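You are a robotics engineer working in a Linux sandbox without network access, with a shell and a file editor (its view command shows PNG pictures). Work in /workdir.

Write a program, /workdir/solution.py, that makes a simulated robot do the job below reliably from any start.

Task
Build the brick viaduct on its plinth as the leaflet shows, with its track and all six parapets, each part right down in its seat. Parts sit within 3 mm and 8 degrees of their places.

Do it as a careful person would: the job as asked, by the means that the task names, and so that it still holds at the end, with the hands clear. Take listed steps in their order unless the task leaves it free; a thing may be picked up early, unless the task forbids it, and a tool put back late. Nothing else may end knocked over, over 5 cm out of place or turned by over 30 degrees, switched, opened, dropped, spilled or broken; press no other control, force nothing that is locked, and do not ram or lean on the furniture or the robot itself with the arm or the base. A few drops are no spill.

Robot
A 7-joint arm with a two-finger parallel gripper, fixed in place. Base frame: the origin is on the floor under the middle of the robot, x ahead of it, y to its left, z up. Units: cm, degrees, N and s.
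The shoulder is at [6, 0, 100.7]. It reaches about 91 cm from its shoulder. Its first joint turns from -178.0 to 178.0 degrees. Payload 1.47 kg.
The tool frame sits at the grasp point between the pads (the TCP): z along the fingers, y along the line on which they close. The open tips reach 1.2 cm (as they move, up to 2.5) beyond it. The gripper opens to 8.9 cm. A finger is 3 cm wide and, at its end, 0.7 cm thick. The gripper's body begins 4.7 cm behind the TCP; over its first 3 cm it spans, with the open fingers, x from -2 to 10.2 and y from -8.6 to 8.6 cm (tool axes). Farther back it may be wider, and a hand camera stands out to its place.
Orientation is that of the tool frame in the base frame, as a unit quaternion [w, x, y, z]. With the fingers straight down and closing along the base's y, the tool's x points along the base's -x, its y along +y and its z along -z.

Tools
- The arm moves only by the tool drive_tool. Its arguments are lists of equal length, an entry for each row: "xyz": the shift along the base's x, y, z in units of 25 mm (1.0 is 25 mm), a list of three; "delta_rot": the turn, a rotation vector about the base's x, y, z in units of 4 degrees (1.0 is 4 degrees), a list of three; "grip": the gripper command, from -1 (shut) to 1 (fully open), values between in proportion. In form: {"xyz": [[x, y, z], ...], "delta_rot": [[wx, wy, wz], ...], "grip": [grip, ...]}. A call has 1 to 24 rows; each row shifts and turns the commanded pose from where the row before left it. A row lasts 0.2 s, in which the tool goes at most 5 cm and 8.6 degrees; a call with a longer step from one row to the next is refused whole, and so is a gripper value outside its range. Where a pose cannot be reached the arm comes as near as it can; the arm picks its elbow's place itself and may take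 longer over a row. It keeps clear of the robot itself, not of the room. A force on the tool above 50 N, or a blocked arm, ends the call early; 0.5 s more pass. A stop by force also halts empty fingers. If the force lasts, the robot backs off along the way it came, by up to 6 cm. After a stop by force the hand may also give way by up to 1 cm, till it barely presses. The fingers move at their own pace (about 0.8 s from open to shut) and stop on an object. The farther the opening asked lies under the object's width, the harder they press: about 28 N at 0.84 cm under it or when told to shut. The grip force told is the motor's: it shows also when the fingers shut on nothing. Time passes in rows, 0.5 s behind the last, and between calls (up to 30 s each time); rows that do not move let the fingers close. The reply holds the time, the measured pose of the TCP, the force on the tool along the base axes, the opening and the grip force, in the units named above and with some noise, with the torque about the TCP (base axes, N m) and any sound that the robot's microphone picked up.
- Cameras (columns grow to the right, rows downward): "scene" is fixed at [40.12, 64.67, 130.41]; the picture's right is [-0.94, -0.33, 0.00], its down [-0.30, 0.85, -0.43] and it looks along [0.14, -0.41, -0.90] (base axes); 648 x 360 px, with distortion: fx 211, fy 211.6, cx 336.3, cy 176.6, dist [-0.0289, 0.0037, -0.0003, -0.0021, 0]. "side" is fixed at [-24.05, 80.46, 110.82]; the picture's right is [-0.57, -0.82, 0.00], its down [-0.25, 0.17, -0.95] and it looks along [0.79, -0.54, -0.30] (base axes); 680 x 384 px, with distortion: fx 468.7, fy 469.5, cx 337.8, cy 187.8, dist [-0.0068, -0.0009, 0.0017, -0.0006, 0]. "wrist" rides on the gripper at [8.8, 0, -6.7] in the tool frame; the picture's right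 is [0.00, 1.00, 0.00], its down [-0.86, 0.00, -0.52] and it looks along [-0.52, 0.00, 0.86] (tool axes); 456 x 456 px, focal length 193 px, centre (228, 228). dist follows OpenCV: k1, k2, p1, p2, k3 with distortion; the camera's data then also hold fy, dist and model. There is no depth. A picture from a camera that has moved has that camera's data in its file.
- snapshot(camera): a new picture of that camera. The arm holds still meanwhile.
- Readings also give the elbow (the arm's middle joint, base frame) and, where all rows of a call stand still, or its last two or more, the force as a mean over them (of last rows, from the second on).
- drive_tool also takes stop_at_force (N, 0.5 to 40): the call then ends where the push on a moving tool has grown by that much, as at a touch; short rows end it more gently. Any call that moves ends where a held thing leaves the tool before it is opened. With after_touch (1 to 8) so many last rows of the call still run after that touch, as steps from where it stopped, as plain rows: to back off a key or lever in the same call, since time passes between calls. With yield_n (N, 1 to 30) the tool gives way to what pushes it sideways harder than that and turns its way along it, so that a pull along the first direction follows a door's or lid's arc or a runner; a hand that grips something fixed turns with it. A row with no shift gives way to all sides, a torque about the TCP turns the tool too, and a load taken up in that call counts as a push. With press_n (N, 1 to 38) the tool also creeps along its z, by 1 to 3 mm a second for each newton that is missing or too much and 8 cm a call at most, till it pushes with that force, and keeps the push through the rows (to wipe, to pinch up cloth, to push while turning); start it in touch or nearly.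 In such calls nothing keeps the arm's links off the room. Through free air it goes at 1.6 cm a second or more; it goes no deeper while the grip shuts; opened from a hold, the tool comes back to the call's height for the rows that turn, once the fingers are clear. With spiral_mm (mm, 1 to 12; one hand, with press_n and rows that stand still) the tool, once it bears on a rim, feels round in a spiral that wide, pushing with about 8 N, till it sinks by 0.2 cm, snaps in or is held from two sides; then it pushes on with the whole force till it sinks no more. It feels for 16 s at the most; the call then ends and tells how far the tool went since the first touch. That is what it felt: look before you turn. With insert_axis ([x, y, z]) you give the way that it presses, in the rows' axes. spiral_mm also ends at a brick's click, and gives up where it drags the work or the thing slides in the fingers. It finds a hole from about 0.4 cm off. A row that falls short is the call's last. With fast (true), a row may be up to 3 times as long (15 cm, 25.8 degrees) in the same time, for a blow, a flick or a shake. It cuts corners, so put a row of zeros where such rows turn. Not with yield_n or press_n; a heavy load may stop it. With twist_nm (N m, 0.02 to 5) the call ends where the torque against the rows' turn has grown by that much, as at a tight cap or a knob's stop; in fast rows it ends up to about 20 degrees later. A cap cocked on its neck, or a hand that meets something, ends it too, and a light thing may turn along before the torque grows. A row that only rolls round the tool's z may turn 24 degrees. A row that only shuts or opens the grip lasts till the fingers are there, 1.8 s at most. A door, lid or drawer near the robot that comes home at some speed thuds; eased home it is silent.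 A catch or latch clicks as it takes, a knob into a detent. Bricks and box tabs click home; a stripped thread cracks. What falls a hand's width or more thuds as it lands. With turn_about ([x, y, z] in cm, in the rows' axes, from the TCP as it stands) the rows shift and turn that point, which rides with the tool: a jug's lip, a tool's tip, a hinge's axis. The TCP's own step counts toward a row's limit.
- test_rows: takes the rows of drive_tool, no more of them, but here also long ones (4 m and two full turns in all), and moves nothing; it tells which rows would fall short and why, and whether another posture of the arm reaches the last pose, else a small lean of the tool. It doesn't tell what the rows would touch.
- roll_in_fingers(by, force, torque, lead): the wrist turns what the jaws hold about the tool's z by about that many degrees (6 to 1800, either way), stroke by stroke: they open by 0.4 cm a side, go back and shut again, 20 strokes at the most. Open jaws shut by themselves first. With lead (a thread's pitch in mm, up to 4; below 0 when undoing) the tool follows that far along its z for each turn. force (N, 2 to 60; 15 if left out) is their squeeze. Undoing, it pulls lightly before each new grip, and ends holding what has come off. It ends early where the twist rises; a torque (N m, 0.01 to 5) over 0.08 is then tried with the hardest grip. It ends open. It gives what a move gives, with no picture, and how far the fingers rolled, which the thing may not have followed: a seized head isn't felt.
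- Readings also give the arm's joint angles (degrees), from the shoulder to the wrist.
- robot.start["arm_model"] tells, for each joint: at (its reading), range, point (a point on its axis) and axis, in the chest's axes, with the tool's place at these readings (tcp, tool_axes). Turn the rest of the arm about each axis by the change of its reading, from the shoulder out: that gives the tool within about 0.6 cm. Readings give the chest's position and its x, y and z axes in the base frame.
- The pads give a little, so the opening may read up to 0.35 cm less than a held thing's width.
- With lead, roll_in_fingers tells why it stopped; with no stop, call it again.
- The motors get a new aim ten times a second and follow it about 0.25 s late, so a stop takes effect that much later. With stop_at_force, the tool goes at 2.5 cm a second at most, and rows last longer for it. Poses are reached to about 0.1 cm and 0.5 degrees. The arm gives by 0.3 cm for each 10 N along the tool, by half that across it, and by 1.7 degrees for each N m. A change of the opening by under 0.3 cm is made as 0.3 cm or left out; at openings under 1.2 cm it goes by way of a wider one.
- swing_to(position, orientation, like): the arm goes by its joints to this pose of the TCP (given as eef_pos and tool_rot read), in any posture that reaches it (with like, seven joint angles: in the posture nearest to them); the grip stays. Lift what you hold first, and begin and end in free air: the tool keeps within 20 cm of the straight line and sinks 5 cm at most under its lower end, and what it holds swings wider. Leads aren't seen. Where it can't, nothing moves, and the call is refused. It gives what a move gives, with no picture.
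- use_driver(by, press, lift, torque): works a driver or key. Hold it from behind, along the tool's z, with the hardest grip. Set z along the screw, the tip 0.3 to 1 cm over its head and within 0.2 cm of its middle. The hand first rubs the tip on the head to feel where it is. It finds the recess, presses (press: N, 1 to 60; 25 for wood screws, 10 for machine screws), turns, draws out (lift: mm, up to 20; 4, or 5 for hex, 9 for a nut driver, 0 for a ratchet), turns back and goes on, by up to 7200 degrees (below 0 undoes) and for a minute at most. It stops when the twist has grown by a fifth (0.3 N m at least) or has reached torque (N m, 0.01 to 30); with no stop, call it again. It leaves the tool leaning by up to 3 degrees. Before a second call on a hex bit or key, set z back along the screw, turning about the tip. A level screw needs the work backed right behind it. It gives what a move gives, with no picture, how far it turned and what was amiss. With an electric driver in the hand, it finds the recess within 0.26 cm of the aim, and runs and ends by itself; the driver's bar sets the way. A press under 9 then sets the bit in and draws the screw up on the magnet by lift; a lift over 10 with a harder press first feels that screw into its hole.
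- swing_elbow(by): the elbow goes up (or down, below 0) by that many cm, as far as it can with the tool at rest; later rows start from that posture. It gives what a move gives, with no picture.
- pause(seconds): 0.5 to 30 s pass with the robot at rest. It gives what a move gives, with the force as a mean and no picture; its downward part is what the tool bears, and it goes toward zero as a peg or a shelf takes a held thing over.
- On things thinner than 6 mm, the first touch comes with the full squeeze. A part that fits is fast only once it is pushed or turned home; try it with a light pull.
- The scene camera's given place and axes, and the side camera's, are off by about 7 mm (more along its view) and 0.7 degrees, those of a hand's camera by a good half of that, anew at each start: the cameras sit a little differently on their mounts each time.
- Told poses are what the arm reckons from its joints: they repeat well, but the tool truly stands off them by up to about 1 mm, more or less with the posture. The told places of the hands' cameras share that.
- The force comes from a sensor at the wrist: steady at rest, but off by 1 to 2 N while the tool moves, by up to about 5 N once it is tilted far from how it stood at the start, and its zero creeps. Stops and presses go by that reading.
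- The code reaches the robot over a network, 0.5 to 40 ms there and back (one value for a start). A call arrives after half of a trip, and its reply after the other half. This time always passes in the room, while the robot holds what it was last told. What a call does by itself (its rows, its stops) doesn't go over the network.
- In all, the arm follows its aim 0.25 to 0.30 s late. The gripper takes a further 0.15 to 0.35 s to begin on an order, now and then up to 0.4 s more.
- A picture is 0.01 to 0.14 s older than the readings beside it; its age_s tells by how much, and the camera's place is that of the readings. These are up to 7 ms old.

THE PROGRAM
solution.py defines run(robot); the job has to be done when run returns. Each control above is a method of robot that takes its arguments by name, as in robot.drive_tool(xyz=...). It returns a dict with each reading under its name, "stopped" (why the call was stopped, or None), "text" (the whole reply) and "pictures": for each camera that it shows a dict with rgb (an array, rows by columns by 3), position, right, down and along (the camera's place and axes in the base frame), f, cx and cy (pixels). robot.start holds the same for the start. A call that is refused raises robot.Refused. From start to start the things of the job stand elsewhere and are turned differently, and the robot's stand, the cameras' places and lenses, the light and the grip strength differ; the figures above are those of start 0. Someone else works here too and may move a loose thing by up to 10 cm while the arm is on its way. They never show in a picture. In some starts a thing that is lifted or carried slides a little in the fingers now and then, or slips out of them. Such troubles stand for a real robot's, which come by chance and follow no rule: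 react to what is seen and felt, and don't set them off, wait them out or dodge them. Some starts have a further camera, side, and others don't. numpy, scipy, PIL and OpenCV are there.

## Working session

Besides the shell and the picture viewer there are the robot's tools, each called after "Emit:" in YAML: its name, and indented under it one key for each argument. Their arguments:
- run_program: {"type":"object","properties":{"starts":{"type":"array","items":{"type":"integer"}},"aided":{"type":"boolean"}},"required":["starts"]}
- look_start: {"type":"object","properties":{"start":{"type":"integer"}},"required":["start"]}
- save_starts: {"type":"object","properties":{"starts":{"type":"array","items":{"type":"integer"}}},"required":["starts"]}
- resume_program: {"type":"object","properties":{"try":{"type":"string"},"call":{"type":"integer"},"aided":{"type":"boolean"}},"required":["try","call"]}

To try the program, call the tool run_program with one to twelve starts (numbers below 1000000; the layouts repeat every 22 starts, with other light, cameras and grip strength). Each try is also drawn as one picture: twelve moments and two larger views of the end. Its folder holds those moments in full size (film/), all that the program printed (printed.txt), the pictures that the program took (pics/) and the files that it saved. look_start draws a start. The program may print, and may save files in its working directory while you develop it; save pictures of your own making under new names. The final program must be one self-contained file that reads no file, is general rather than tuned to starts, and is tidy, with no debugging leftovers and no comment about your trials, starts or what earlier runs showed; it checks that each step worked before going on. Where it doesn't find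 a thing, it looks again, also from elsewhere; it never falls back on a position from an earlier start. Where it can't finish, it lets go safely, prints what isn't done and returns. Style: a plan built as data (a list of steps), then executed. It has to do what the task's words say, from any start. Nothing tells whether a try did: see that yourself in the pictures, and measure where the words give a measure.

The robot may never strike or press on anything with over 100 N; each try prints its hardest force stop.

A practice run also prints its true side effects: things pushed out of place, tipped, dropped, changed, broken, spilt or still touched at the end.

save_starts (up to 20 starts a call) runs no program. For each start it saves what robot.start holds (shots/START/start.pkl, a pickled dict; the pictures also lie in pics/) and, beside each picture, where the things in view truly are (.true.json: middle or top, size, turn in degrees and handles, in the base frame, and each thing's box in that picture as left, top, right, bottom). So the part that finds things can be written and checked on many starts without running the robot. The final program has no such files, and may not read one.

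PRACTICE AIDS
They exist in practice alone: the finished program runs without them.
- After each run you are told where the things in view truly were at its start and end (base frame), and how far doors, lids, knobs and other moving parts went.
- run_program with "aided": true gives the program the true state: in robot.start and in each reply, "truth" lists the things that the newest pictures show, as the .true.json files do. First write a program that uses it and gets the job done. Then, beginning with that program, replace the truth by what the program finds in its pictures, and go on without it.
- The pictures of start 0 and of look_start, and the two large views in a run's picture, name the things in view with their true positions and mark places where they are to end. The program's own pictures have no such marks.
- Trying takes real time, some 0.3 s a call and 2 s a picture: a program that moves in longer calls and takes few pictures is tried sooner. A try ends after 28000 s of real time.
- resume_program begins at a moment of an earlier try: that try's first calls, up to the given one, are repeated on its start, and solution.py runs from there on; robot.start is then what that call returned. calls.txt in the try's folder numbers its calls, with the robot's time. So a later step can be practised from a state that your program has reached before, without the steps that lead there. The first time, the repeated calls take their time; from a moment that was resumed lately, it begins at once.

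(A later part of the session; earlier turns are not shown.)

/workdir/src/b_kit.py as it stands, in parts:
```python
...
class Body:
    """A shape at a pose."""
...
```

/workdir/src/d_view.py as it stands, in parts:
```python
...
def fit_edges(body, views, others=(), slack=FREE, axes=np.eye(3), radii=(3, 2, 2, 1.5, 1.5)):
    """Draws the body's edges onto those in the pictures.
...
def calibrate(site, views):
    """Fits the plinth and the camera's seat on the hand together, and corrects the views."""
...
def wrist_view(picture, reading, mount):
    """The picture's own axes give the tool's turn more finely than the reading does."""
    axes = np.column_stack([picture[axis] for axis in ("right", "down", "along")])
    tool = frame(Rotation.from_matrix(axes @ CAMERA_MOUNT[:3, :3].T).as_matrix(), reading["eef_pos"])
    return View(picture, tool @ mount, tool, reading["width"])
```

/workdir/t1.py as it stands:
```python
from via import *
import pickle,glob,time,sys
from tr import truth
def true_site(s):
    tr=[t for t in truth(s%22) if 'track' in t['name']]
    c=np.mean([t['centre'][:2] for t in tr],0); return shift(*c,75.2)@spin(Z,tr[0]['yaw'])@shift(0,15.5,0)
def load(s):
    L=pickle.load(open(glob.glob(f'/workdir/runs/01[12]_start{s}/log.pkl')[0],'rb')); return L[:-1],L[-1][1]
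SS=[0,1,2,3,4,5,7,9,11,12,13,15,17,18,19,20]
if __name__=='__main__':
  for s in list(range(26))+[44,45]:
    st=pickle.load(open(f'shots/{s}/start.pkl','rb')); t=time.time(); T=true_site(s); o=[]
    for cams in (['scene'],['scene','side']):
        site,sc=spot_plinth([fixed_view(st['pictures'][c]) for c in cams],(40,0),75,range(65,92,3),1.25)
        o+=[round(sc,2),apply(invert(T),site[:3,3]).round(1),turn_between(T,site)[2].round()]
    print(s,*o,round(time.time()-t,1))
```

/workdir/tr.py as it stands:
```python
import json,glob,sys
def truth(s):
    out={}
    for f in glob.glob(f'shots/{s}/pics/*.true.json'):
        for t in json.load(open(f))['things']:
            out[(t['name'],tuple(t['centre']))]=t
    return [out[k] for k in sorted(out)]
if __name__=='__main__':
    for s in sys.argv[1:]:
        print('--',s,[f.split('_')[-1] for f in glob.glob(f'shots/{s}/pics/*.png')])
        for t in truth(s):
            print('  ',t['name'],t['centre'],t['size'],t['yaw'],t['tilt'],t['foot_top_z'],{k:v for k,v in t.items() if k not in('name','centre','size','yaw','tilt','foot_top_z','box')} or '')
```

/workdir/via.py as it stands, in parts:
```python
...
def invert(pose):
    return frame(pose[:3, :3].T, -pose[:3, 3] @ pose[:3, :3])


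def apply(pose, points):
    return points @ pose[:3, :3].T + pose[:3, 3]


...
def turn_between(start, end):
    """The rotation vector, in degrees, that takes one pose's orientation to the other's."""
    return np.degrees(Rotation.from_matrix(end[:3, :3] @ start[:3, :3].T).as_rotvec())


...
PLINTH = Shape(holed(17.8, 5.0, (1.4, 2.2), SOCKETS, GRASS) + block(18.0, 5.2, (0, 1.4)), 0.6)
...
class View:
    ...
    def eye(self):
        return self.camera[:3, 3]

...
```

```bash
cd /workdir; cat > t3.py <<'E'
from t1 import *
C=pickle.load(open('cal.pkl','rb'))
from collections import defaultdict
for s in SS:
    L,st=load(s); T=true_site(s); site,mount=C[s]
    V=[wrist_view(l[2],l[3],mount) for l in L]
    site,mount,sup=calibrate(site,V); C[s]=site,mount
    o=[]
    for v,l in zip(V,L):
        if l[0]=='cal':
            b,su=fit_edges(Body(PLINTH,site),[v],slack=(1,1,1,.01,.01,1)); d=invert(site)@b.pose; o.append(np.r_[d[:3,3],turn_between(np.eye(4),d)[2]].round(2))
    print(s,apply(invert(T),site[:3,3]).round(2),turn_between(T,site)[2].round(2),*o)
pickle.dump(C,open('cal.pkl','wb'))
E
python3 t3.py
```

```text
0 [-0.    0.03  0.03] -0.02 [-0.01  0.    0.04  0.05] [-0.03  0.    0.09  0.02] [ 0.06  0.01  0.   -0.06] [-0.01 -0.02  0.   -0.08]
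1 [-0.02  0.03 -0.05] 0.03 [-0.01 -0.01  0.   -0.  ] [-0.01 -0.    0.03  0.01] [ 0.    0.01  0.02 -0.02] [ 0.   -0.01 -0.    0.  ]
2 [-0.1  -0.03  0.02] 0.05 [ 0.01 -0.   -0.   -0.05] [-0.01 -0.01  0.03  0.02] [-0.    0.01  0.    0.01] [ 0.01 -0.    0.01  0.02]
3 [-0.01  0.    0.13] 0.03 [-0.04  0.01 -0.    0.07] [ 0.02 -0.02 -0.03  0.02] [-0.    0.   -0.   -0.06] [ 0.03 -0.   -0.01 -0.05]
4 [-0.03 -0.02 -0.03] -0.01 [ 0.01 -0.    0.04 -0.  ] [-0.01 -0.    0.05  0.01] [-0.02  0.02  0.03 -0.02] [ 0.01 -0.    0.01 -0.03]
5 [ 0.02  0.03 -0.  ] -0.07 [ 0.01 -0.03  0.02  0.08] [ 0.01  0.    0.01 -0.01] [-0.02 -0.01 -0.   -0.08] [-0.01  0.01 -0.01 -0.01]
7 [-0.06  0.06  0.01] -0.01 [-0.01 -0.02  0.03 -0.  ] [ 0.01 -0.    0.    0.  ] [-0.03 -0.   -0.   -0.01] [ 0.    0.01 -0.01 -0.  ]
9 [-0.03 -0.04 -0.04] -0.02 [-0.01 -0.02  0.03 -0.  ] [-0.01  0.    0.   -0.02] [ 0.02  0.01  0.03 -0.  ] [ 0.   -0.01  0.02 -0.03]
11 [-0.06  0.08 -0.09] 0.06 [ 0.   -0.01  0.04  0.01] [ 0.01 -0.01  0.01  0.02] [-0.03  0.01  0.03  0.01] [ 0.01  0.   -0.02 -0.01]
12 [-0.    0.02  0.02] -0.12 [ 0.04 -0.02 -0.   -0.23] [-0.    0.01  0.06  0.05] [-0.01 -0.01 -0.02 -0.  ] [-0.02  0.    0.    0.02]
13 [-0.07  0.03  0.03] 0.05 [ 0.01 -0.    0.06 -0.04] [-0.   -0.    0.04 -0.  ] [-0.01  0.01  0.02  0.01] [0.01 0.   0.02 0.01]
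15 [ 0.05  0.01 -0.03] -0.03 [ 0.02 -0.04  0.    0.  ] [-0.02 -0.    0.02 -0.01] [ 0.03  0.    0.01 -0.04] [-0.01 -0.01 -0.   -0.03]
17 [ 0.01 -0.03 -0.07] -0.01 [-0.03 -0.02 -0.    0.  ] [-0.01 -0.01  0.01  0.01] [ 0.03  0.01  0.02 -0.02] [ 0.01 -0.01 -0.02 -0.02]
18 [-0.02  0.06 -0.07] -0.04 [-0.01 -0.05  0.03 -0.04] [-0.01 -0.01  0.04  0.03] [-0.03  0.05  0.11 -0.04] [ 0.02 -0.01  0.01 -0.02]
19 [ 0.05  0.01 -0.02] -0.0 [ 0.01 -0.    0.04  0.03] [-0.01 -0.01  0.02  0.03] [-0.    0.01  0.05 -0.05] [ 0.01 -0.    0.05 -0.02]
20 [ 0.04  0.03 -0.03] -0.03 [-0.03 -0.04  0.03  0.01] [ 0.01 -0.01  0.   -0.01] [-0.    0.01  0.03 -0.01] [0.01 0.01 0.03 0.01]
```

```bash
cd /workdir; ls; cat mk.sh; cat src/a_geom.py src/b_kit.py src/c_hand.py
```

```text
__pycache__
big.py
cal.pkl
dev.py
kin.py
lay.py
m
m1.py
m2.py
m3.py
meas.py
mk.sh
n
pics
runs
shots
solution.py
src
start0
t1.py
t2.py
t3.py
tr.py
v
via.py
cat /workdir/src/[a-z]_*.py > /workdir/via.py
"""Builds the brick viaduct: finds each part, turns it upright if need be, seats it, checks it.

Lengths are in cm. A pose is a 4x4 matrix in the base frame. The "site" is the frame of the kit's
board: its origin lies on the board under the plinth's middle, x runs along the viaduct, y away
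from the robot and z up. A part's frame has its origin in the middle of its foot.
"""
import itertools
from collections import namedtuple

import cv2
import numpy as np
from scipy.spatial.transform import Rotation

cv2.setNumThreads(1)
RANDOM = np.random.default_rng(0)

# ------------------------------------------------------------------------------------ geometry

X, Y, Z = np.eye(3)
CORNERS = np.array(list(itertools.product((0, 1), repeat=3)))


def frame(rotation=np.eye(3), position=(0, 0, 0)):
    pose = np.eye(4)
    pose[:3, :3], pose[:3, 3] = rotation, position
    return pose


def shift(*offset):
    return frame(position=np.ravel(offset))


def spin(axis, degrees=1.0):
    return frame(cv2.Rodrigues(np.radians(np.asarray(axis, float) * degrees))[0])


def invert(pose):
    return frame(pose[:3, :3].T, -pose[:3, 3] @ pose[:3, :3])


def apply(pose, points):
    return points @ pose[:3, :3].T + pose[:3, 3]


def about(point, motion):
    """The motion, carried out about a point instead of the origin."""
    return shift(point) @ motion @ shift(-np.asarray(point))


def unit(vector):
    return vector / (np.linalg.norm(vector, axis=-1, keepdims=True) + 1e-12)


def turn_between(start, end):
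    """The rotation vector, in degrees, that takes one pose's orientation to the other's."""
    return np.degrees(Rotation.from_matrix(end[:3, :3] @ start[:3, :3].T).as_rotvec())


def tilt_of(direction):
    return np.degrees(np.arccos(np.clip(direction[2], -1, 1)))


def aligning(source, target):
    """The least turn that takes one direction to another."""
    axis = np.cross(source, target)
    return spin(unit(axis), np.degrees(np.arctan2(np.linalg.norm(axis), source @ target)))


def box_corners(boxes):
    return boxes[..., :1, :] + CORNERS * (boxes[..., 1:, :] - boxes[..., :1, :])


def within(boxes, points):
    return ((points[:, None] > boxes[:, 0]) & (points[:, None] < boxes[:, 1])).all(2)


def hidden(boxes, points, eye):
    """Which of the points the boxes hide from the eye."""
    ray = eye - points
    ray[np.abs(ray) < 1e-9] = 1e-9
    enter, leave = 0.0, 1.0
    for axis in range(3):
        low, high = ((boxes[:, side, axis, None] - points[:, axis]) / ray[:, axis] for side in (0, 1))
        enter = np.maximum(enter, np.minimum(low, high))
        leave = np.minimum(leave, np.maximum(low, high))
    return (leave > enter).any(0)


def solids(boxes, poses):
    """Boxes put at poses, as rows of middle, half sizes and the three axes."""
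    poses = np.reshape(poses, (-1, 4, 4))
    rows = np.empty((len(poses), len(boxes), 5, 3))
    rows[:, :, 0] = np.einsum("pij,bj->pbi", poses[:, :3, :3], boxes.mean(1)) + poses[:, None, :3, 3]
    rows[:, :, 1] = (boxes[:, 1] - boxes[:, 0]) / 2
    rows[:, :, 2:] = poses[:, None, :3, :3].transpose(0, 1, 3, 2)
    return rows.reshape(-1, 5, 3)


def clearance(these, those, enough=3.0):
    """The least gap between two sets of solids, by separating axes; below zero they overlap."""
    def extent(rows):
        return np.einsum("na,nai->ni", rows[:, 1], np.abs(rows[:, 2:]))

    apart = np.abs(these[:, None, 0] - those[:, 0]) - extent(these)[:, None] - extent(those)
    i, j = np.nonzero(apart.max(2) < enough)
    if not len(i):
        return enough
    a, b = these[i], those[j]
    crossed = np.cross(a[:, 2:, None], b[:, None, 2:]).reshape(-1, 9, 3)
    axes = np.concatenate([a[:, 2:], b[:, 2:], unit(crossed)], 1)
    gap = np.abs(axes @ (a[:, 0] - b[:, 0])[..., None])
    for rows in (a, b):
        gap -= np.abs(axes @ rows[:, 2:].transpose(0, 2, 1)) @ rows[:, 1, :, None]
    gap[:, 6:][np.linalg.norm(crossed, axis=2) < 1e-3] = -np.inf
    return min(enough, gap.max(1).min())


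# ------------------------------------------------------------------------------------- the kit

BOARD, GRAVEL, BRICK, STONE, TABLE, WOOD, GRASS = range(7)
BOARD_THICKNESS = 1.2
BOARD_X, BOARD_Y = (-43.0, 43.0), (-20.5, 11.5)


def block(x, y, z, material=BRICK):
    """One box; a single number stands for a span from minus to plus that much."""
    spans = [sorted(span) if np.ndim(span) else (-span, span) for span in (x, y, z)]
    return [(np.transpose(spans), material)]


def pair(x, y, z, material=BRICK):
    """A box and its mirror image across y = 0."""
    return block(x, y, z, material) + block(x, np.negative(y), z, material)


def holed(length, width, z, holes, material, y=0.0):
    """A slab with holes, each given as (x of its middle, half length, half width)."""
    blocks, start = [], -length
    for middle, half, wide in holes:
        blocks += block((start, middle - half), (y - width, y + width), z, material)
        for side in (-1, 1):
            blocks += block((middle - half, middle + half), (y + side * wide, y + side * width), z, material)
        start = middle + half
    return blocks + block((start, length), (y - width, y + width), z, material)


class Shape:
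    """A union of boxes, with sample points along its edges, on its skin and inside it."""

    def __init__(self, blocks, step=0.4):
        self.boxes = np.array([box for box, _ in blocks], float)
        self.materials = np.array([material for _, material in blocks])
        self.hull = np.array([self.boxes[:, 0].min(0), self.boxes[:, 1].max(0)])
        self.middle, self.size = self.hull.mean(0), self.hull[1] - self.hull[0]
        self.corners = box_corners(self.boxes).reshape(-1, 3)
        self.edges = self._edge_samples(step)
        self.skin = self._skin_samples()
        cloud = RANDOM.uniform(*self.hull, (400, 3))
        self.inside = cloud[within(self.boxes, cloud).any(1)][:60]

    def material_at(self, points):
        hits = within(self.boxes, points)
        return np.where(hits.any(1), self.materials[hits.argmax(1)], -1)

    def _edge_samples(self, step):
        """Rows of point, direction and the way out of the body."""
        rows = []
        for (low, high), axis in itertools.product(self.boxes, range(3)):
            along, first, second = np.roll(np.eye(3), -axis, 0)
            count = max(1, round((high - low)[axis] / step))
            share = (np.arange(count)[:, None] + 0.5) / count * along
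            points = low + (high - low) * np.vstack([share + c for c in CORNERS if not c[axis]])
            quarters = np.array([first + second, first - second, -first - second, second - first])
            around = np.array([self.material_at(points + 0.004 * q) for q in quarters]).T
            filled = (around >= 0).sum(1)
            seam = (filled == 2) & (np.where(around >= 0, around, GRASS).min(1) < around.max(1))
            out = unit((around < 0) @ quarters)
            rows.append(np.stack([points, 0 * points + along, out], 1)[(filled % 2 == 1) | seam])
        rows = np.concatenate(rows)
        return rows[np.unique(rows[:, :2].round(2).reshape(-1, 6), axis=0, return_index=True)[1]]

    def _skin_samples(self, count=300):
        """Points, normals, materials, and the area that each point stands for."""
        sizes = self.boxes[:, 1] - self.boxes[:, 0]
        areas = (sizes.prod(1, keepdims=True) / sizes).ravel()
        tries = 4 * count
        box, axis = np.divmod(np.searchsorted(np.cumsum(areas), (np.arange(tries) + 0.5) / tries * areas.sum()), 3)
        share = (np.arange(tries)[:, None] * (0.8191725, 0.6710436, 0.5497005) + 0.5) % 1
        side = np.arange(tries) % 2
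        share[np.arange(tries), axis] = side
        points, normals = self.boxes[box, 0] + share * sizes[box], np.eye(3)[axis] * (2 * side[:, None] - 1)
        outer = self.material_at(points + 0.004 * normals) < 0
        return points[outer], normals[outer], self.materials[box][outer], 2 * areas.sum() / tries


def arch_shape(length=4.14, width=2.0, radius=3.62):
    steps = np.linspace(0, radius, 7)
    blocks = holed(length, width, (4.4, 4.8), [(0, 2.0, 1.18)], BRICK) + block(length, width, (radius, 4.4))
    for low, high in zip(steps, steps[1:]):
        for side in (-1, 1):
            blocks += block((side * np.sqrt(radius ** 2 - low ** 2), side * length), width, (low, high))
    shape = Shape(blocks)
    x, y, z = shape.edges[:, 0].T
    stepped = (z > 0.01) & (z < 4.0) & (np.abs(x) < length - 0.01)
    vault = [[(radius * np.cos(a), side * width, radius * np.sin(a)), (-np.sin(a), 0, np.cos(a)),
              unit(np.array([-np.cos(a), side, -np.sin(a)]))]
             for a in np.linspace(0.1, np.pi - 0.1, 26) for side in (-1, 1)]
    shape.edges = np.concatenate([shape.edges[~stepped], vault])
    return shape


SHAPES = {
    "abutment": Shape(
        block(2.0, 2.45, (0, 6.15)) + block((-2.0, 1.15), 2.45, (6.15, 10.9))
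        + pair((1.15, 2.0), (2.1, 2.45), (6.15, 10.9)) + block((-2.0, 0.85), 2.45, (10.9, 11.5), STONE)
        + block((-2.0, 0.85), 1.25, (11.5, 12.0), GRAVEL) + pair((-2.0, 0.85), (2.0, 2.6), (11.5, 12.88))
        + pair((-2.0, 0.85), (2.0, 2.6), (12.88, 12.9), STONE), 0.5),
    "pier": Shape(
        block(1.0, 2.45, (0, 6.15)) + pair(1.0, (2.08, 2.45), (6.15, 10.9)) + block(0.25, 2.08, (6.15, 10.85)), 0.5),
    "arch": arch_shape(),
    "deck": Shape(
        block(1.95, 1.1, (0, 0.4), STONE) + block(4.46, 2.8, (0.4, 0.8), STONE)
        + block(4.46, 1.3, (0.8, 0.88), STONE)
        + holed(4.46, 0.75, (0.8, 1.2), [(0, 4.0, 0.27)], STONE, 2.05)
        + holed(4.46, 0.75, (0.8, 1.2), [(0, 4.0, 0.27)], STONE, -2.05)),
    "track": Shape(block(6.73, 1.25, (0, 0.57), GRAVEL) + pair(6.73, (0.44, 0.56), (0.57, 0.8), GRAVEL)),
    "parapet": Shape(
        block(4.0, 0.25, (0, 0.4)) + block(4.39, 0.29, (0.4, 1.68)) + block(4.39, 0.29, (1.68, 1.7), STONE), 0.3),
}

SOCKETS = [(-14.5, 2.02, 2.46), (-4.5, 1.02, 2.46), (4.5, 1.02, 2.46), (14.5, 2.02, 2.46)]
LAWN = Shape(holed(17.8, 5.0, (1.4, 2.2), SOCKETS, GRASS), 0.6)
PLINTH = Shape(holed(17.8, 5.0, (1.4, 2.2), SOCKETS, GRASS) + block(18.0, 5.2, (0, 1.4)), 0.6)
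RACK = Shape(holed(10.8, 0.8, (0, 0.7), [(-5.9, 4.05, 0.3), (5.9, 4.05, 0.3)], WOOD))
STAND = Shape(block(0.4, 1.8, (0, 0.7), WOOD))
BOARD_TILES = Shape([tile for xs in itertools.pairwise(np.linspace(*BOARD_X, 9))
                     for ys in itertools.pairwise(np.linspace(*BOARD_Y, 4))
                     for tile in block(xs, ys, (-0.01, 0), BOARD)], 5)


class Body:
    """A shape at a pose."""

    def __init__(self, shape, pose, kind=None):
        self.shape, self.pose, self.kind = shape, pose, kind

    def at(self, pose):
        return Body(self.shape, pose, self.kind)

    @property
    def middle(self):
        return apply(self.pose, self.shape.middle)

    @property
    def bottom(self):
        return apply(self.pose, self.shape.corners)[:, 2].min()

    def hull(self):
        return solids(self.shape.hull[None], self.pose)

    def solids(self):
        return solids(self.shape.boxes, self.pose)

    def distance(self, other):
        """How far the same corner of two poses lies apart at most."""
        corners = box_corners(self.shape.hull)
        return np.linalg.norm(apply(self.pose, corners) - apply(other.pose, corners), axis=1).max()


def part(kind, pose):
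    return Body(SHAPES[kind], pose, kind)


def fixtures(site):
    """What is fast to the board: the parapet racks, the track stands and the plinth."""
    return ([Body(RACK, site @ shift(31.5, y, 0)) for y in (-9, -13, -17)]
            + [Body(STAND, site @ shift(x, -15.5, 0)) for x in (-12.5, -4.5, 4.5, 12.5)] + [Body(PLINTH, site)])


# ------------------------------------------------------------------------------------ the hand

OPEN = 8.89
CAMERA_MOUNT = frame(np.array([(0, 1, 0), (-0.8557, 0, -0.5174), (-0.5174, 0, 0.8557)]).T, (8.66, 0, -6.76))


def tip_reach(opening):
    """How far the finger tips stand beyond the TCP; the linkage swings them out as they shut."""
    return np.sqrt(5.5 ** 2 - (opening / 2 - 0.9) ** 2) - 3.0


def finger_boxes(opening, shut=None):
    """The fingers and their links, or the room they sweep between two openings."""
    shut = opening if shut is None else shut
    inner, outer, tip, root = shut / 2, opening / 2, tip_reach(shut), tip_reach(opening)
    blocks = (pair(1.5, (inner, outer + 0.78), (root - 1.0, tip))
              + pair(1.5, (inner, outer + 1.15), (root - 3.0, tip - 1.0))
              + pair(1.6, (inner, outer + 2.6), (root - 4.4, root - 3.0))
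              + pair(1.8, (0, outer + 4.2), (-8.0, root - 4.4)))
    return np.array([box for box, _ in blocks])


PALM_BOXES = np.array([box for box, _ in
                       block(2.6, 5.3, (-7.7, -4.7)) + block(3.9, 5.4, (-15, -7.7))
                       + block((0, 10.4), 1.6, (-11.5, -4.7)) + block((-5.2, 0), 2.2, (-12.7, -8.1))
                       + block(4.8, 6.5, (-30, -15))])


def hand_boxes(opening, shut=None):
    return np.concatenate([finger_boxes(opening, shut), PALM_BOXES])
```

```bash
cd /workdir; cat src/d_view.py; cat kin.py; cat dev.py; cat t1.py t3.py
```

```text
# ------------------------------------------------------------------------------------ pictures

def read_map(image, pixels):
    pixels = pixels.astype(np.float32)
    return cv2.remap(image, pixels[..., 0], pixels[..., 1], cv2.INTER_CUBIC, borderMode=cv2.BORDER_REPLICATE)


class View:
    """A picture with its camera, and the maps that the searches read."""

    def __init__(self, picture, camera, tool=None, opening=OPEN):
        rgb = np.ascontiguousarray(picture["rgb"])
        self.camera, self.tool = camera, tool
        self.lens = np.array([(picture["f"], 0, picture["cx"] - 0.5),
                              (0, picture.get("fy", picture["f"]), picture["cy"] - 0.5), (0, 0, 1)])
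        if picture.get("dist") is not None:
            rgb = cv2.undistort(rgb, self.lens, np.asarray(picture["dist"], float))
        self.height, self.width = rgb.shape[:2]
        smooth = cv2.GaussianBlur(rgb.astype(np.float32), (0, 0), 0.6)
        self.tone = np.sqrt(smooth + 8)
        logs = np.log(cv2.GaussianBlur(smooth, (0, 0), 0.5) + 2)
        self.chroma = (logs[..., 0] - logs[..., 1]) + 1j * (logs[..., 1] - logs[..., 2])
        self.trust = np.clip((smooth[..., 1] - 12) / 30, 0, 1)
        slope = (cv2.Sobel(self.tone, -1, 1, 0) + 1j * cv2.Sobel(self.tone, -1, 0, 1)) / 8
        grain = (slope ** 2).sum(2) / ((np.abs(slope) ** 2).sum(2) + 0.3 ** 2)
        self.grain = cv2.GaussianBlur(grain.real, (0, 0), 0.8) + 1j * cv2.GaussianBlur(grain.imag, (0, 0), 0.8)
        self.free = np.zeros(rgb.shape[:2], np.uint8)
        self.free[4:-4, 4:-4] = 1
        if tool is not None:
            self._mask_hand(opening)

    def _mask_hand(self, opening):
        boxes = finger_boxes(opening)
        boxes[:, 0, 2] = np.maximum(boxes[:, 0, 2], -6)
        for corners in box_corners(boxes):
            self.fill(self.free, apply(self.tool, corners), 0)
        self.free[int(self.lens[1, 2] + 0.7 * self.lens[1, 1]):] = 0
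        self.free = cv2.erode(self.free, np.ones((5, 5)))

    @property
    def eye(self):
        return self.camera[:3, 3]

    def projection(self):
        return self.lens @ invert(self.camera)[:3]

    def project(self, points):
        rays = apply(self.projection(), points)
        return rays[..., :2] / np.maximum(rays[..., 2:], 1e-3), rays[..., 2]

    def shows(self, points):
        pixels, depth = self.project(points)
        columns, rows = np.clip(pixels + 0.5, 0, (self.width - 1, self.height - 1)).astype(int).T
        return (depth > 1) & (self.free[rows, columns] > 0)

    def fill(self, image, corners, value):
        pixels, depth = self.project(corners)
        if depth.min() > 1:
            cv2.fillConvexPoly(image, cv2.convexHull(np.int32(pixels * 8 + 0.5)), int(value), cv2.LINE_8, 3)

    def flatten(self, image, plane, size):
        """The image as it lies on a plane, whose pose is scaled to take cells to places."""
        return cv2.warpPerspective(image, self.projection() @ plane[:, (0, 1, 3)], size,
                                   flags=cv2.INTER_LINEAR | cv2.WARP_INVERSE_MAP)

    def unhidden(self, body, points, others):
        """Which points, given in the body's frame, show in the picture."""
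        world = apply(body.pose, points)
        seen = self.shows(world)
        for other in [body] + self.in_front(body, others):
            back = invert(other.pose)
            seen[seen] = ~hidden(other.shape.boxes, apply(back, world[seen]), apply(back, self.eye))
        return seen

    def in_front(self, body, others):
        """The others that may hide some of the body."""
        middle, reach = body.middle, np.linalg.norm(body.shape.size) / 2
        line, near = self.eye - middle, []
        for other in others:
            offset = other.middle - middle
            off_line = offset - line * np.clip(offset @ line / (line @ line), 0, 1)
            if np.linalg.norm(off_line) < reach + np.linalg.norm(other.shape.size) / 2:
                near.append(other)
        return near

    def edges_of(self, body, others=(), outline=False):
        """The body's edge points that show, and the normal to each edge in the picture."""
        points, along, out = body.shape.edges.transpose(1, 0, 2)
        seen = self.unhidden(body, points + 0.02 * out, others)
        if outline:
            to_eye = unit(apply(invert(body.pose), self.eye) - points)
            seen &= np.abs((out * to_eye).sum(1)) < np.abs((np.cross(out, along) * to_eye).sum(1))
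        points, along = points[seen], along[seen]
        run = self.project(apply(body.pose, points + 0.01 * along))[0] - self.project(apply(body.pose, points))[0]
        return points, unit(run)[:, ::-1] * (-1, 1), np.linalg.norm(run, axis=1) * 100

    def find_edges(self, image, pixels, normals, radius):
        """How far along each normal the nearest clear step in the image lies, and how clear it is."""
        steps = np.arange(-radius - 1, radius + 1.01, 0.5)
        lines = pixels[:, None] + steps[:, None] * normals[:, None]
        sideways = normals[:, None, ::-1] * (-1.5, 1.5)
        profile = sum(read_map(image, lines + side * sideways) for side in (-1, 0, 1)) / 3
        profile = profile.reshape(*lines.shape[:2], -1)
        slope, steps = np.linalg.norm(profile[:, 2:] - profile[:, :-2], axis=2), steps[1:-1]
        before, here, after = slope[:, :-2], slope[:, 1:-1], slope[:, 2:]
        merit = ((here >= after) & (here > before)) * np.minimum(here, 0.8) * np.exp(-1.4 * (steps[1:-1] / radius) ** 2)
        pick = np.arange(len(pixels)), merit.argmax(1)
        before, here, after = before[pick], here[pick], after[pick]
        offset = steps[pick[1] + 1] + 0.25 * (before - after) / np.minimum(before - 2 * here + after, -1e-6)
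        found = merit[pick] > 0
        return np.where(found, offset, 0), found * np.clip((here - 0.1) / 0.4, 0, 1)


def fixed_view(picture):
    return View(picture, frame(np.column_stack([picture[axis] for axis in ("right", "down", "along")]),
                               picture["position"]))


def edge_equations(view, body, others, radius, image=None):
    """Weighted normal equations' rows for a small motion of the body, in the base frame."""
    points, normals, _ = view.edges_of(body, others, outline=image is not None)
    if not len(points):
        return np.zeros((0, 3)), np.zeros((0, 3)), np.zeros(0), np.zeros(0)
    world = apply(body.pose, points)
    pixels, depth = view.project(world)
    offset, clear = view.find_edges(view.tone if image is None else image, pixels, normals, radius)
    rows = view.projection()[:, :3]
    pull = (normals @ rows[:2] - (normals * pixels).sum(1)[:, None] * rows[2]) / depth[:, None]
    return world, pull, offset, clear


def twist(step):
    return shift(step[:3]) @ spin(np.degrees(step[3:]))


FREE = (1, 1, 1, 15, 15, 15)
LEVEL = (1, 1, 0.005, 0.05, 0.05, 15)


def fit_edges(body, views, others=(), slack=FREE, axes=np.eye(3), radii=(3, 2, 2, 1.5, 1.5)):
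    """Draws the body's edges onto those in the pictures.

    slack tells how far (cm and degrees, along and about the axes) it is expected to be off.
    Returns the body and the share of its visible edges that the pictures bear out.
    """
    basis = np.kron(np.eye(2), axes)
    prior = basis @ np.diag(1 / np.r_[slack[:3], np.radians(slack[3:])] ** 2) @ basis.T
    moved, support = np.zeros(6), 0.0
    for radius in radii:
        world, pull, offset, clear = map(np.concatenate, zip(*(edge_equations(v, body, others, radius) for v in views)))
        if len(world) < 8:
            return body, 0.0
        rows = np.hstack([pull, np.cross(world - body.middle, pull)])
        step = np.zeros(6)
        for _ in range(3):
            weight = clear / (1 + ((offset - rows @ step) * 3 / radius) ** 2)
            step = np.linalg.solve((rows.T * weight) @ rows + prior, rows.T @ (weight * offset) - prior @ moved)
        moved += step
        body = body.at(about(body.middle, twist(step)) @ body.pose)
        support = np.mean(np.minimum(2 * clear, 1) * np.exp(-((offset - rows @ step) / 0.9) ** 2))
    return body, support


def green_of(view):
    lean = view.chroma.imag - view.chroma.real
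    return np.clip((lean - 0.25) / 0.25, 0, 1) * (view.chroma.real < 0.14) * view.free


def spot_plinth(views, middle, span, heights, cell):
    """The best match of a green slab flanked by blue: its site frame and the match, 0 to 1."""
    size = int(2 * span / cell)
    across = np.arange(-int(22 / cell), int(22 / cell) + 1) * cell
    colours = [np.dstack([green_of(v), (v.chroma.real < -0.04) * (v.chroma.imag < 0) * v.free, v.free])
               .astype(np.float32) for v in views]
    best = (-1, None)
    for height in heights:
        plane = shift(middle[0] - span, middle[1] - span, height) @ np.diag([cell, cell, 1, 1])
        total = sum(view.flatten(image, plane, (size, size)) for view, image in zip(views, colours))
        green, blue = (total[..., i] / np.maximum(total[..., 2], 1) for i in (0, 1))
        for yaw in np.radians(np.arange(0, 180, 3)):
            u = np.abs(across * np.cos(yaw) + across[:, None] * np.sin(yaw))
            v = np.abs(across[:, None] * np.cos(yaw) - across * np.sin(yaw))
            slab, flanks = (u < 17.8) & (v < 5), (u < 18) & (v > 6.5) & (v < 10)
            border = (u < 20.5) & (v < 8) & ~slab
            match = (cv2.filter2D(green, -1, slab / slab.sum() - border / border.sum(), borderType=0)
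                     + 0.5 * cv2.filter2D(blue, -1, flanks / flanks.sum(), borderType=0)) / 1.3
            _, score, _, (column, row) = cv2.minMaxLoc(match)
            if score > best[0]:
                best = (score, shift(apply(plane, np.array([column, row, -2.2]))) @ spin(Z, np.degrees(yaw)))
    score, site = best
    return (site if site[:2, 1] @ site[:2, 3] > 0 else site @ spin(Z, 180)), score


def calibrate(site, views):
    """Fits the plinth and the camera's seat on the hand together, and corrects the views."""
    lawns = [cv2.GaussianBlur(3 * green_of(view).astype(np.float32), (0, 0), 1) for view in views]
    prior = np.diag(1 / np.array([3, 3, 3, 1e-5, 1e-5, 0.1, 0.5, 0.5, 0.5, 0.01, 0.01, 0.01]) ** 2)
    moved = np.zeros(12)
    for radius in (14, 10, 7, 5, 4, 3, 2, 2, 1.5, 1.5):
        parts = []
        for view, lawn in zip(views, lawns):
            rough = radius > 3
            world, pull, offset, clear = edge_equations(
                view, Body(LAWN if rough else PLINTH, site), (), radius, lawn if rough else None)
            turn = view.camera[:3, :3]
            parts.append((np.hstack([pull, np.cross(world - site[:3, 3], pull),
                                     -pull @ turn, -np.cross(world - view.eye, pull) @ turn]), offset, clear))
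        rows, offset, clear = map(np.concatenate, zip(*parts))
        step = np.zeros(12)
        for _ in range(4):
            weight = clear / (1 + ((offset - rows @ step) * 3 / radius) ** 2)
            step = np.linalg.solve((rows.T * weight) @ rows + prior, rows.T @ (weight * offset) - prior @ moved)
        moved += step
        site = about(site[:3, 3], twist(step[:6])) @ site
        for view in views:
            view.camera = view.camera @ twist(step[6:])
    support = np.mean(np.minimum(2 * clear, 1) * np.exp(-((offset - rows @ step) / 0.9) ** 2))
    return site, invert(views[0].tool) @ views[0].camera, support


def pose_of(reading):
    w, x, y, z = reading["tool_rot"]
    return frame(Rotation.from_quat([x, y, z, w]).as_matrix(), reading["eef_pos"])


def wrist_view(picture, reading, mount):
    """The picture's own axes give the tool's turn more finely than the reading does."""
    axes = np.column_stack([picture[axis] for axis in ("right", "down", "along")])
    tool = frame(Rotation.from_matrix(axes @ CAMERA_MOUNT[:3, :3].T).as_matrix(), reading["eef_pos"])
    return View(picture, tool @ mount, tool, reading["width"])


import numpy as np
from scipy.spatial.transform import Rotation as Rot
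CAM_P=np.array([8.74,0,-6.7]); CAM_R=np.array([[0,1,0],[-.8557,0,-.5174],[-.5174,0,.8557]]).T
def quat(R):
    q=Rot.from_matrix(R).as_quat(); return [q[3],q[0],q[1],q[2]]
def mat(q): return Rot.from_quat([q[1],q[2],q[3],q[0]]).as_matrix()
def rod(w):
    t=np.sqrt(w@w)
    if t<1e-12: return np.eye(3)
    x,y,z=w/t; K=np.array([[0,-z,y],[z,0,-x],[-y,x,0]])
    return np.eye(3)+np.sin(t)*K+(1-np.cos(t))*K@K
def look(target,along,downhint,dist):
    a=np.array(along,float); a/=np.linalg.norm(a)
    d=np.array(downhint,float); d-=a*(d@a); d/=np.linalg.norm(d)
    Rc=np.column_stack([np.cross(d,a),d,a])
    R=Rc@CAM_R.T
    return np.array(target)-a*dist-R@CAM_P,R
class Arm:
    def __init__(s,st):
        m=st['arm_model']; s.at=np.array(m['at']); s.rng=np.array(m['range'])
        c=np.array(st['chest position'])
        s.pt=np.array(m['point'])+c; s.ax=np.array(m['axis']); s.tcp=np.array(m['tcp'])+c; s.R=np.array(m['tool_axes']).T
    def fk(s,q):
        R=np.eye(3);t=np.zeros(3);P=[];A=[]
        for i in range(7):
            P.append(R@s.pt[i]+t);A.append(R@s.ax[i])
            Ri=rod(s.ax[i]*np.radians(q[i]-s.at[i])); t=R@(s.pt[i]-Ri@s.pt[i])+t; R=R@Ri
        return R@s.tcp+t,R@s.R,np.array(P),np.array(A)
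    def ik(s,p,R,q0,it=80):
        q=np.array(q0,float)
        for k in range(it):
            pp,RR,P,A=s.fk(q)
            e=np.r_[p-pp,Rot.from_matrix(R@RR.T).as_rotvec()*30]
            if np.abs(e).max()<.02: return q,True
            J=np.vstack([np.cross(A,pp-P).T,A.T*30])
            d=np.degrees(J.T@np.linalg.solve(J@J.T+4*np.eye(6),e)); d*=min(1,15/np.abs(d).max())
            q=np.clip(q+d,s.rng[:,0]+3,s.rng[:,1]-3)
        return q,False
    def best(s,p,R):
        az=np.degrees(np.arctan2(p[1],p[0]-6));out=[]
        for j7 in (0,-120,120,-170,170):
            q,ok=s.ik(p,R,[az,10,0,90,0,80,j7])
            if ok: out.append((abs(q[2])+abs(q[4])+.1*abs(q[6]),q))
        return min(out,key=lambda a:a[0])[1] if out else None
import sys,pickle,time
from kin import *
def pose(camaz,tilt=0):
    a=np.radians(camaz); x=np.array([np.cos(a),np.sin(a),0]); z=np.array([0,0,-1.]); y=np.cross(z,x)
    return np.column_stack([x,y,z])@rod(np.array([0,np.radians(tilt),0]))
class D:
    def __init__(s,robot,grip=1,st=None):
        s.r=robot; s.cur=robot.start; s.g=grip; s.log=[]
        s.arm=Arm(st or robot.start); s.cp=s.p; s.cR=s.R
    @property
    def p(s): return np.array(s.cur['eef_pos'])
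    @property
    def R(s): return mat(s.cur['tool_rot'])
    def show(s,n):
        c=s.cur; print(n,c['t'],c['eef_pos'],'F',c['wrist_force'],'T',c['ft_torque'],'w',c['width'],c['grip_force'],(c['stopped'] or '')[:18],{k:v for k,v in c.items() if k not in('t','eef_pos','wrist_force','ft_torque','width','grip_force','stopped','text','pictures','tool_rot','joint angles','elbow','chest position','chest axes','truth') and 'joints allow' not in k and 'stopped' not in k})
    def line(s,p,R=None,step=4.5,n=None,**k):
        p0=s.cp; p=np.array(p,float); w=np.zeros(3) if R is None else np.degrees(Rot.from_matrix(R@s.cR.T).as_rotvec())
        n=n or int(max(1,np.ceil(np.linalg.norm(p-p0)/step),np.ceil(np.linalg.norm(w)/8)))
        s.cur=s.r.drive_tool(xyz=[list((p-p0)/n/2.5)]*n,delta_rot=[list(w/n/4)]*n,grip=[s.g]*n,**k)
        s.cp=p; s.cR=s.cR if R is None else R
        if s.cur['stopped'] and np.linalg.norm(p-p0)>0:
            u=(p-p0)/np.linalg.norm(p-p0); s.cp=p0+u*((s.p-p0)@u)
        if k.get('press_n'): s.cp=s.p; s.cR=s.R
    def rel(s,d,**k): s.line(s.cp+d,**k)
    def grip(s,w):
        s.g=max(-1,min(1,w/8.89*2-1)); s.cur=s.r.drive_tool(xyz=[[0,0,0]],delta_rot=[[0,0,0]],grip=[s.g])
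    def swing(s,p,R):
        q=s.arm.best(np.array(p,float),R); s.cur=s.r.swing_to(position=list(map(float,p)),orientation=quat(R),like=list(q)); s.cp=np.array(p,float); s.cR=R
    def go(s,p,R,hz=104):
        if s.p[2]<hz-1: s.line(s.high(s.cp,hz))
        s.swing(s.high(p,max(hz,p[2])),R)
        s.line(p,R)
    def high(s,p,hz):
        d=np.array(p[:2])-[6,0]; r=np.linalg.norm(d); m=np.sqrt(63**2-(hz+24.7-100.7)**2)+7.6
        return np.r_[[6,0]+d*min(1,m/r),hz]
    def snap(s,n='',c='wrist'):
        r=s.r.snapshot(camera=c); s.log.append((n,c,r['pictures'][c],{k:v for k,v in s.cur.items() if k!='pictures'},r.get('truth'))); return r
    def truth(s,name,near,c='wrist'):
        r=s.snap(name,c); T=[t for t in r['truth'] if name in t['name']]
        t=min(T,key=lambda t:np.linalg.norm(np.array(t['centre'][:2])-near[:2])); print('   truth',t['name'],t['centre'],t['yaw'],t['tilt'],t['foot_top_z']); return t
    def save(s): pickle.dump(s.log,open('log.pkl','wb'))
from via import *
import pickle,glob,time,sys
from tr import truth
def true_site(s):
    tr=[t for t in truth(s%22) if 'track' in t['name']]
    c=np.mean([t['centre'][:2] for t in tr],0); return shift(*c,75.2)@spin(Z,tr[0]['yaw'])@shift(0,15.5,0)
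def load(s):
    L=pickle.load(open(glob.glob(f'/workdir/runs/01[12]_start{s}/log.pkl')[0],'rb')); return L[:-1],L[-1][1]
SS=[0,1,2,3,4,5,7,9,11,12,13,15,17,18,19,20]
if __name__=='__main__':
  for s in list(range(26))+[44,45]:
    st=pickle.load(open(f'shots/{s}/start.pkl','rb')); t=time.time(); T=true_site(s); o=[]
    for cams in (['scene'],['scene','side']):
        site,sc=spot_plinth([fixed_view(st['pictures'][c]) for c in cams],(40,0),75,range(65,92,3),1.25)
        o+=[round(sc,2),apply(invert(T),site[:3,3]).round(1),turn_between(T,site)[2].round()]
    print(s,*o,round(time.time()-t,1))
from t1 import *
C=pickle.load(open('cal.pkl','rb'))
from collections import defaultdict
for s in SS:
    L,st=load(s); T=true_site(s); site,mount=C[s]
    V=[wrist_view(l[2],l[3],mount) for l in L]
    site,mount,sup=calibrate(site,V); C[s]=site,mount
    o=[]
    for v,l in zip(V,L):
        if l[0]=='cal':
            b,su=fit_edges(Body(PLINTH,site),[v],slack=(1,1,1,.01,.01,1)); d=invert(site)@b.pose; o.append(np.r_[d[:3,3],turn_between(np.eye(4),d)[2]].round(2))
    print(s,apply(invert(T),site[:3,3]).round(2),turn_between(T,site)[2].round(2),*o)
pickle.dump(C,open('cal.pkl','wb'))
```

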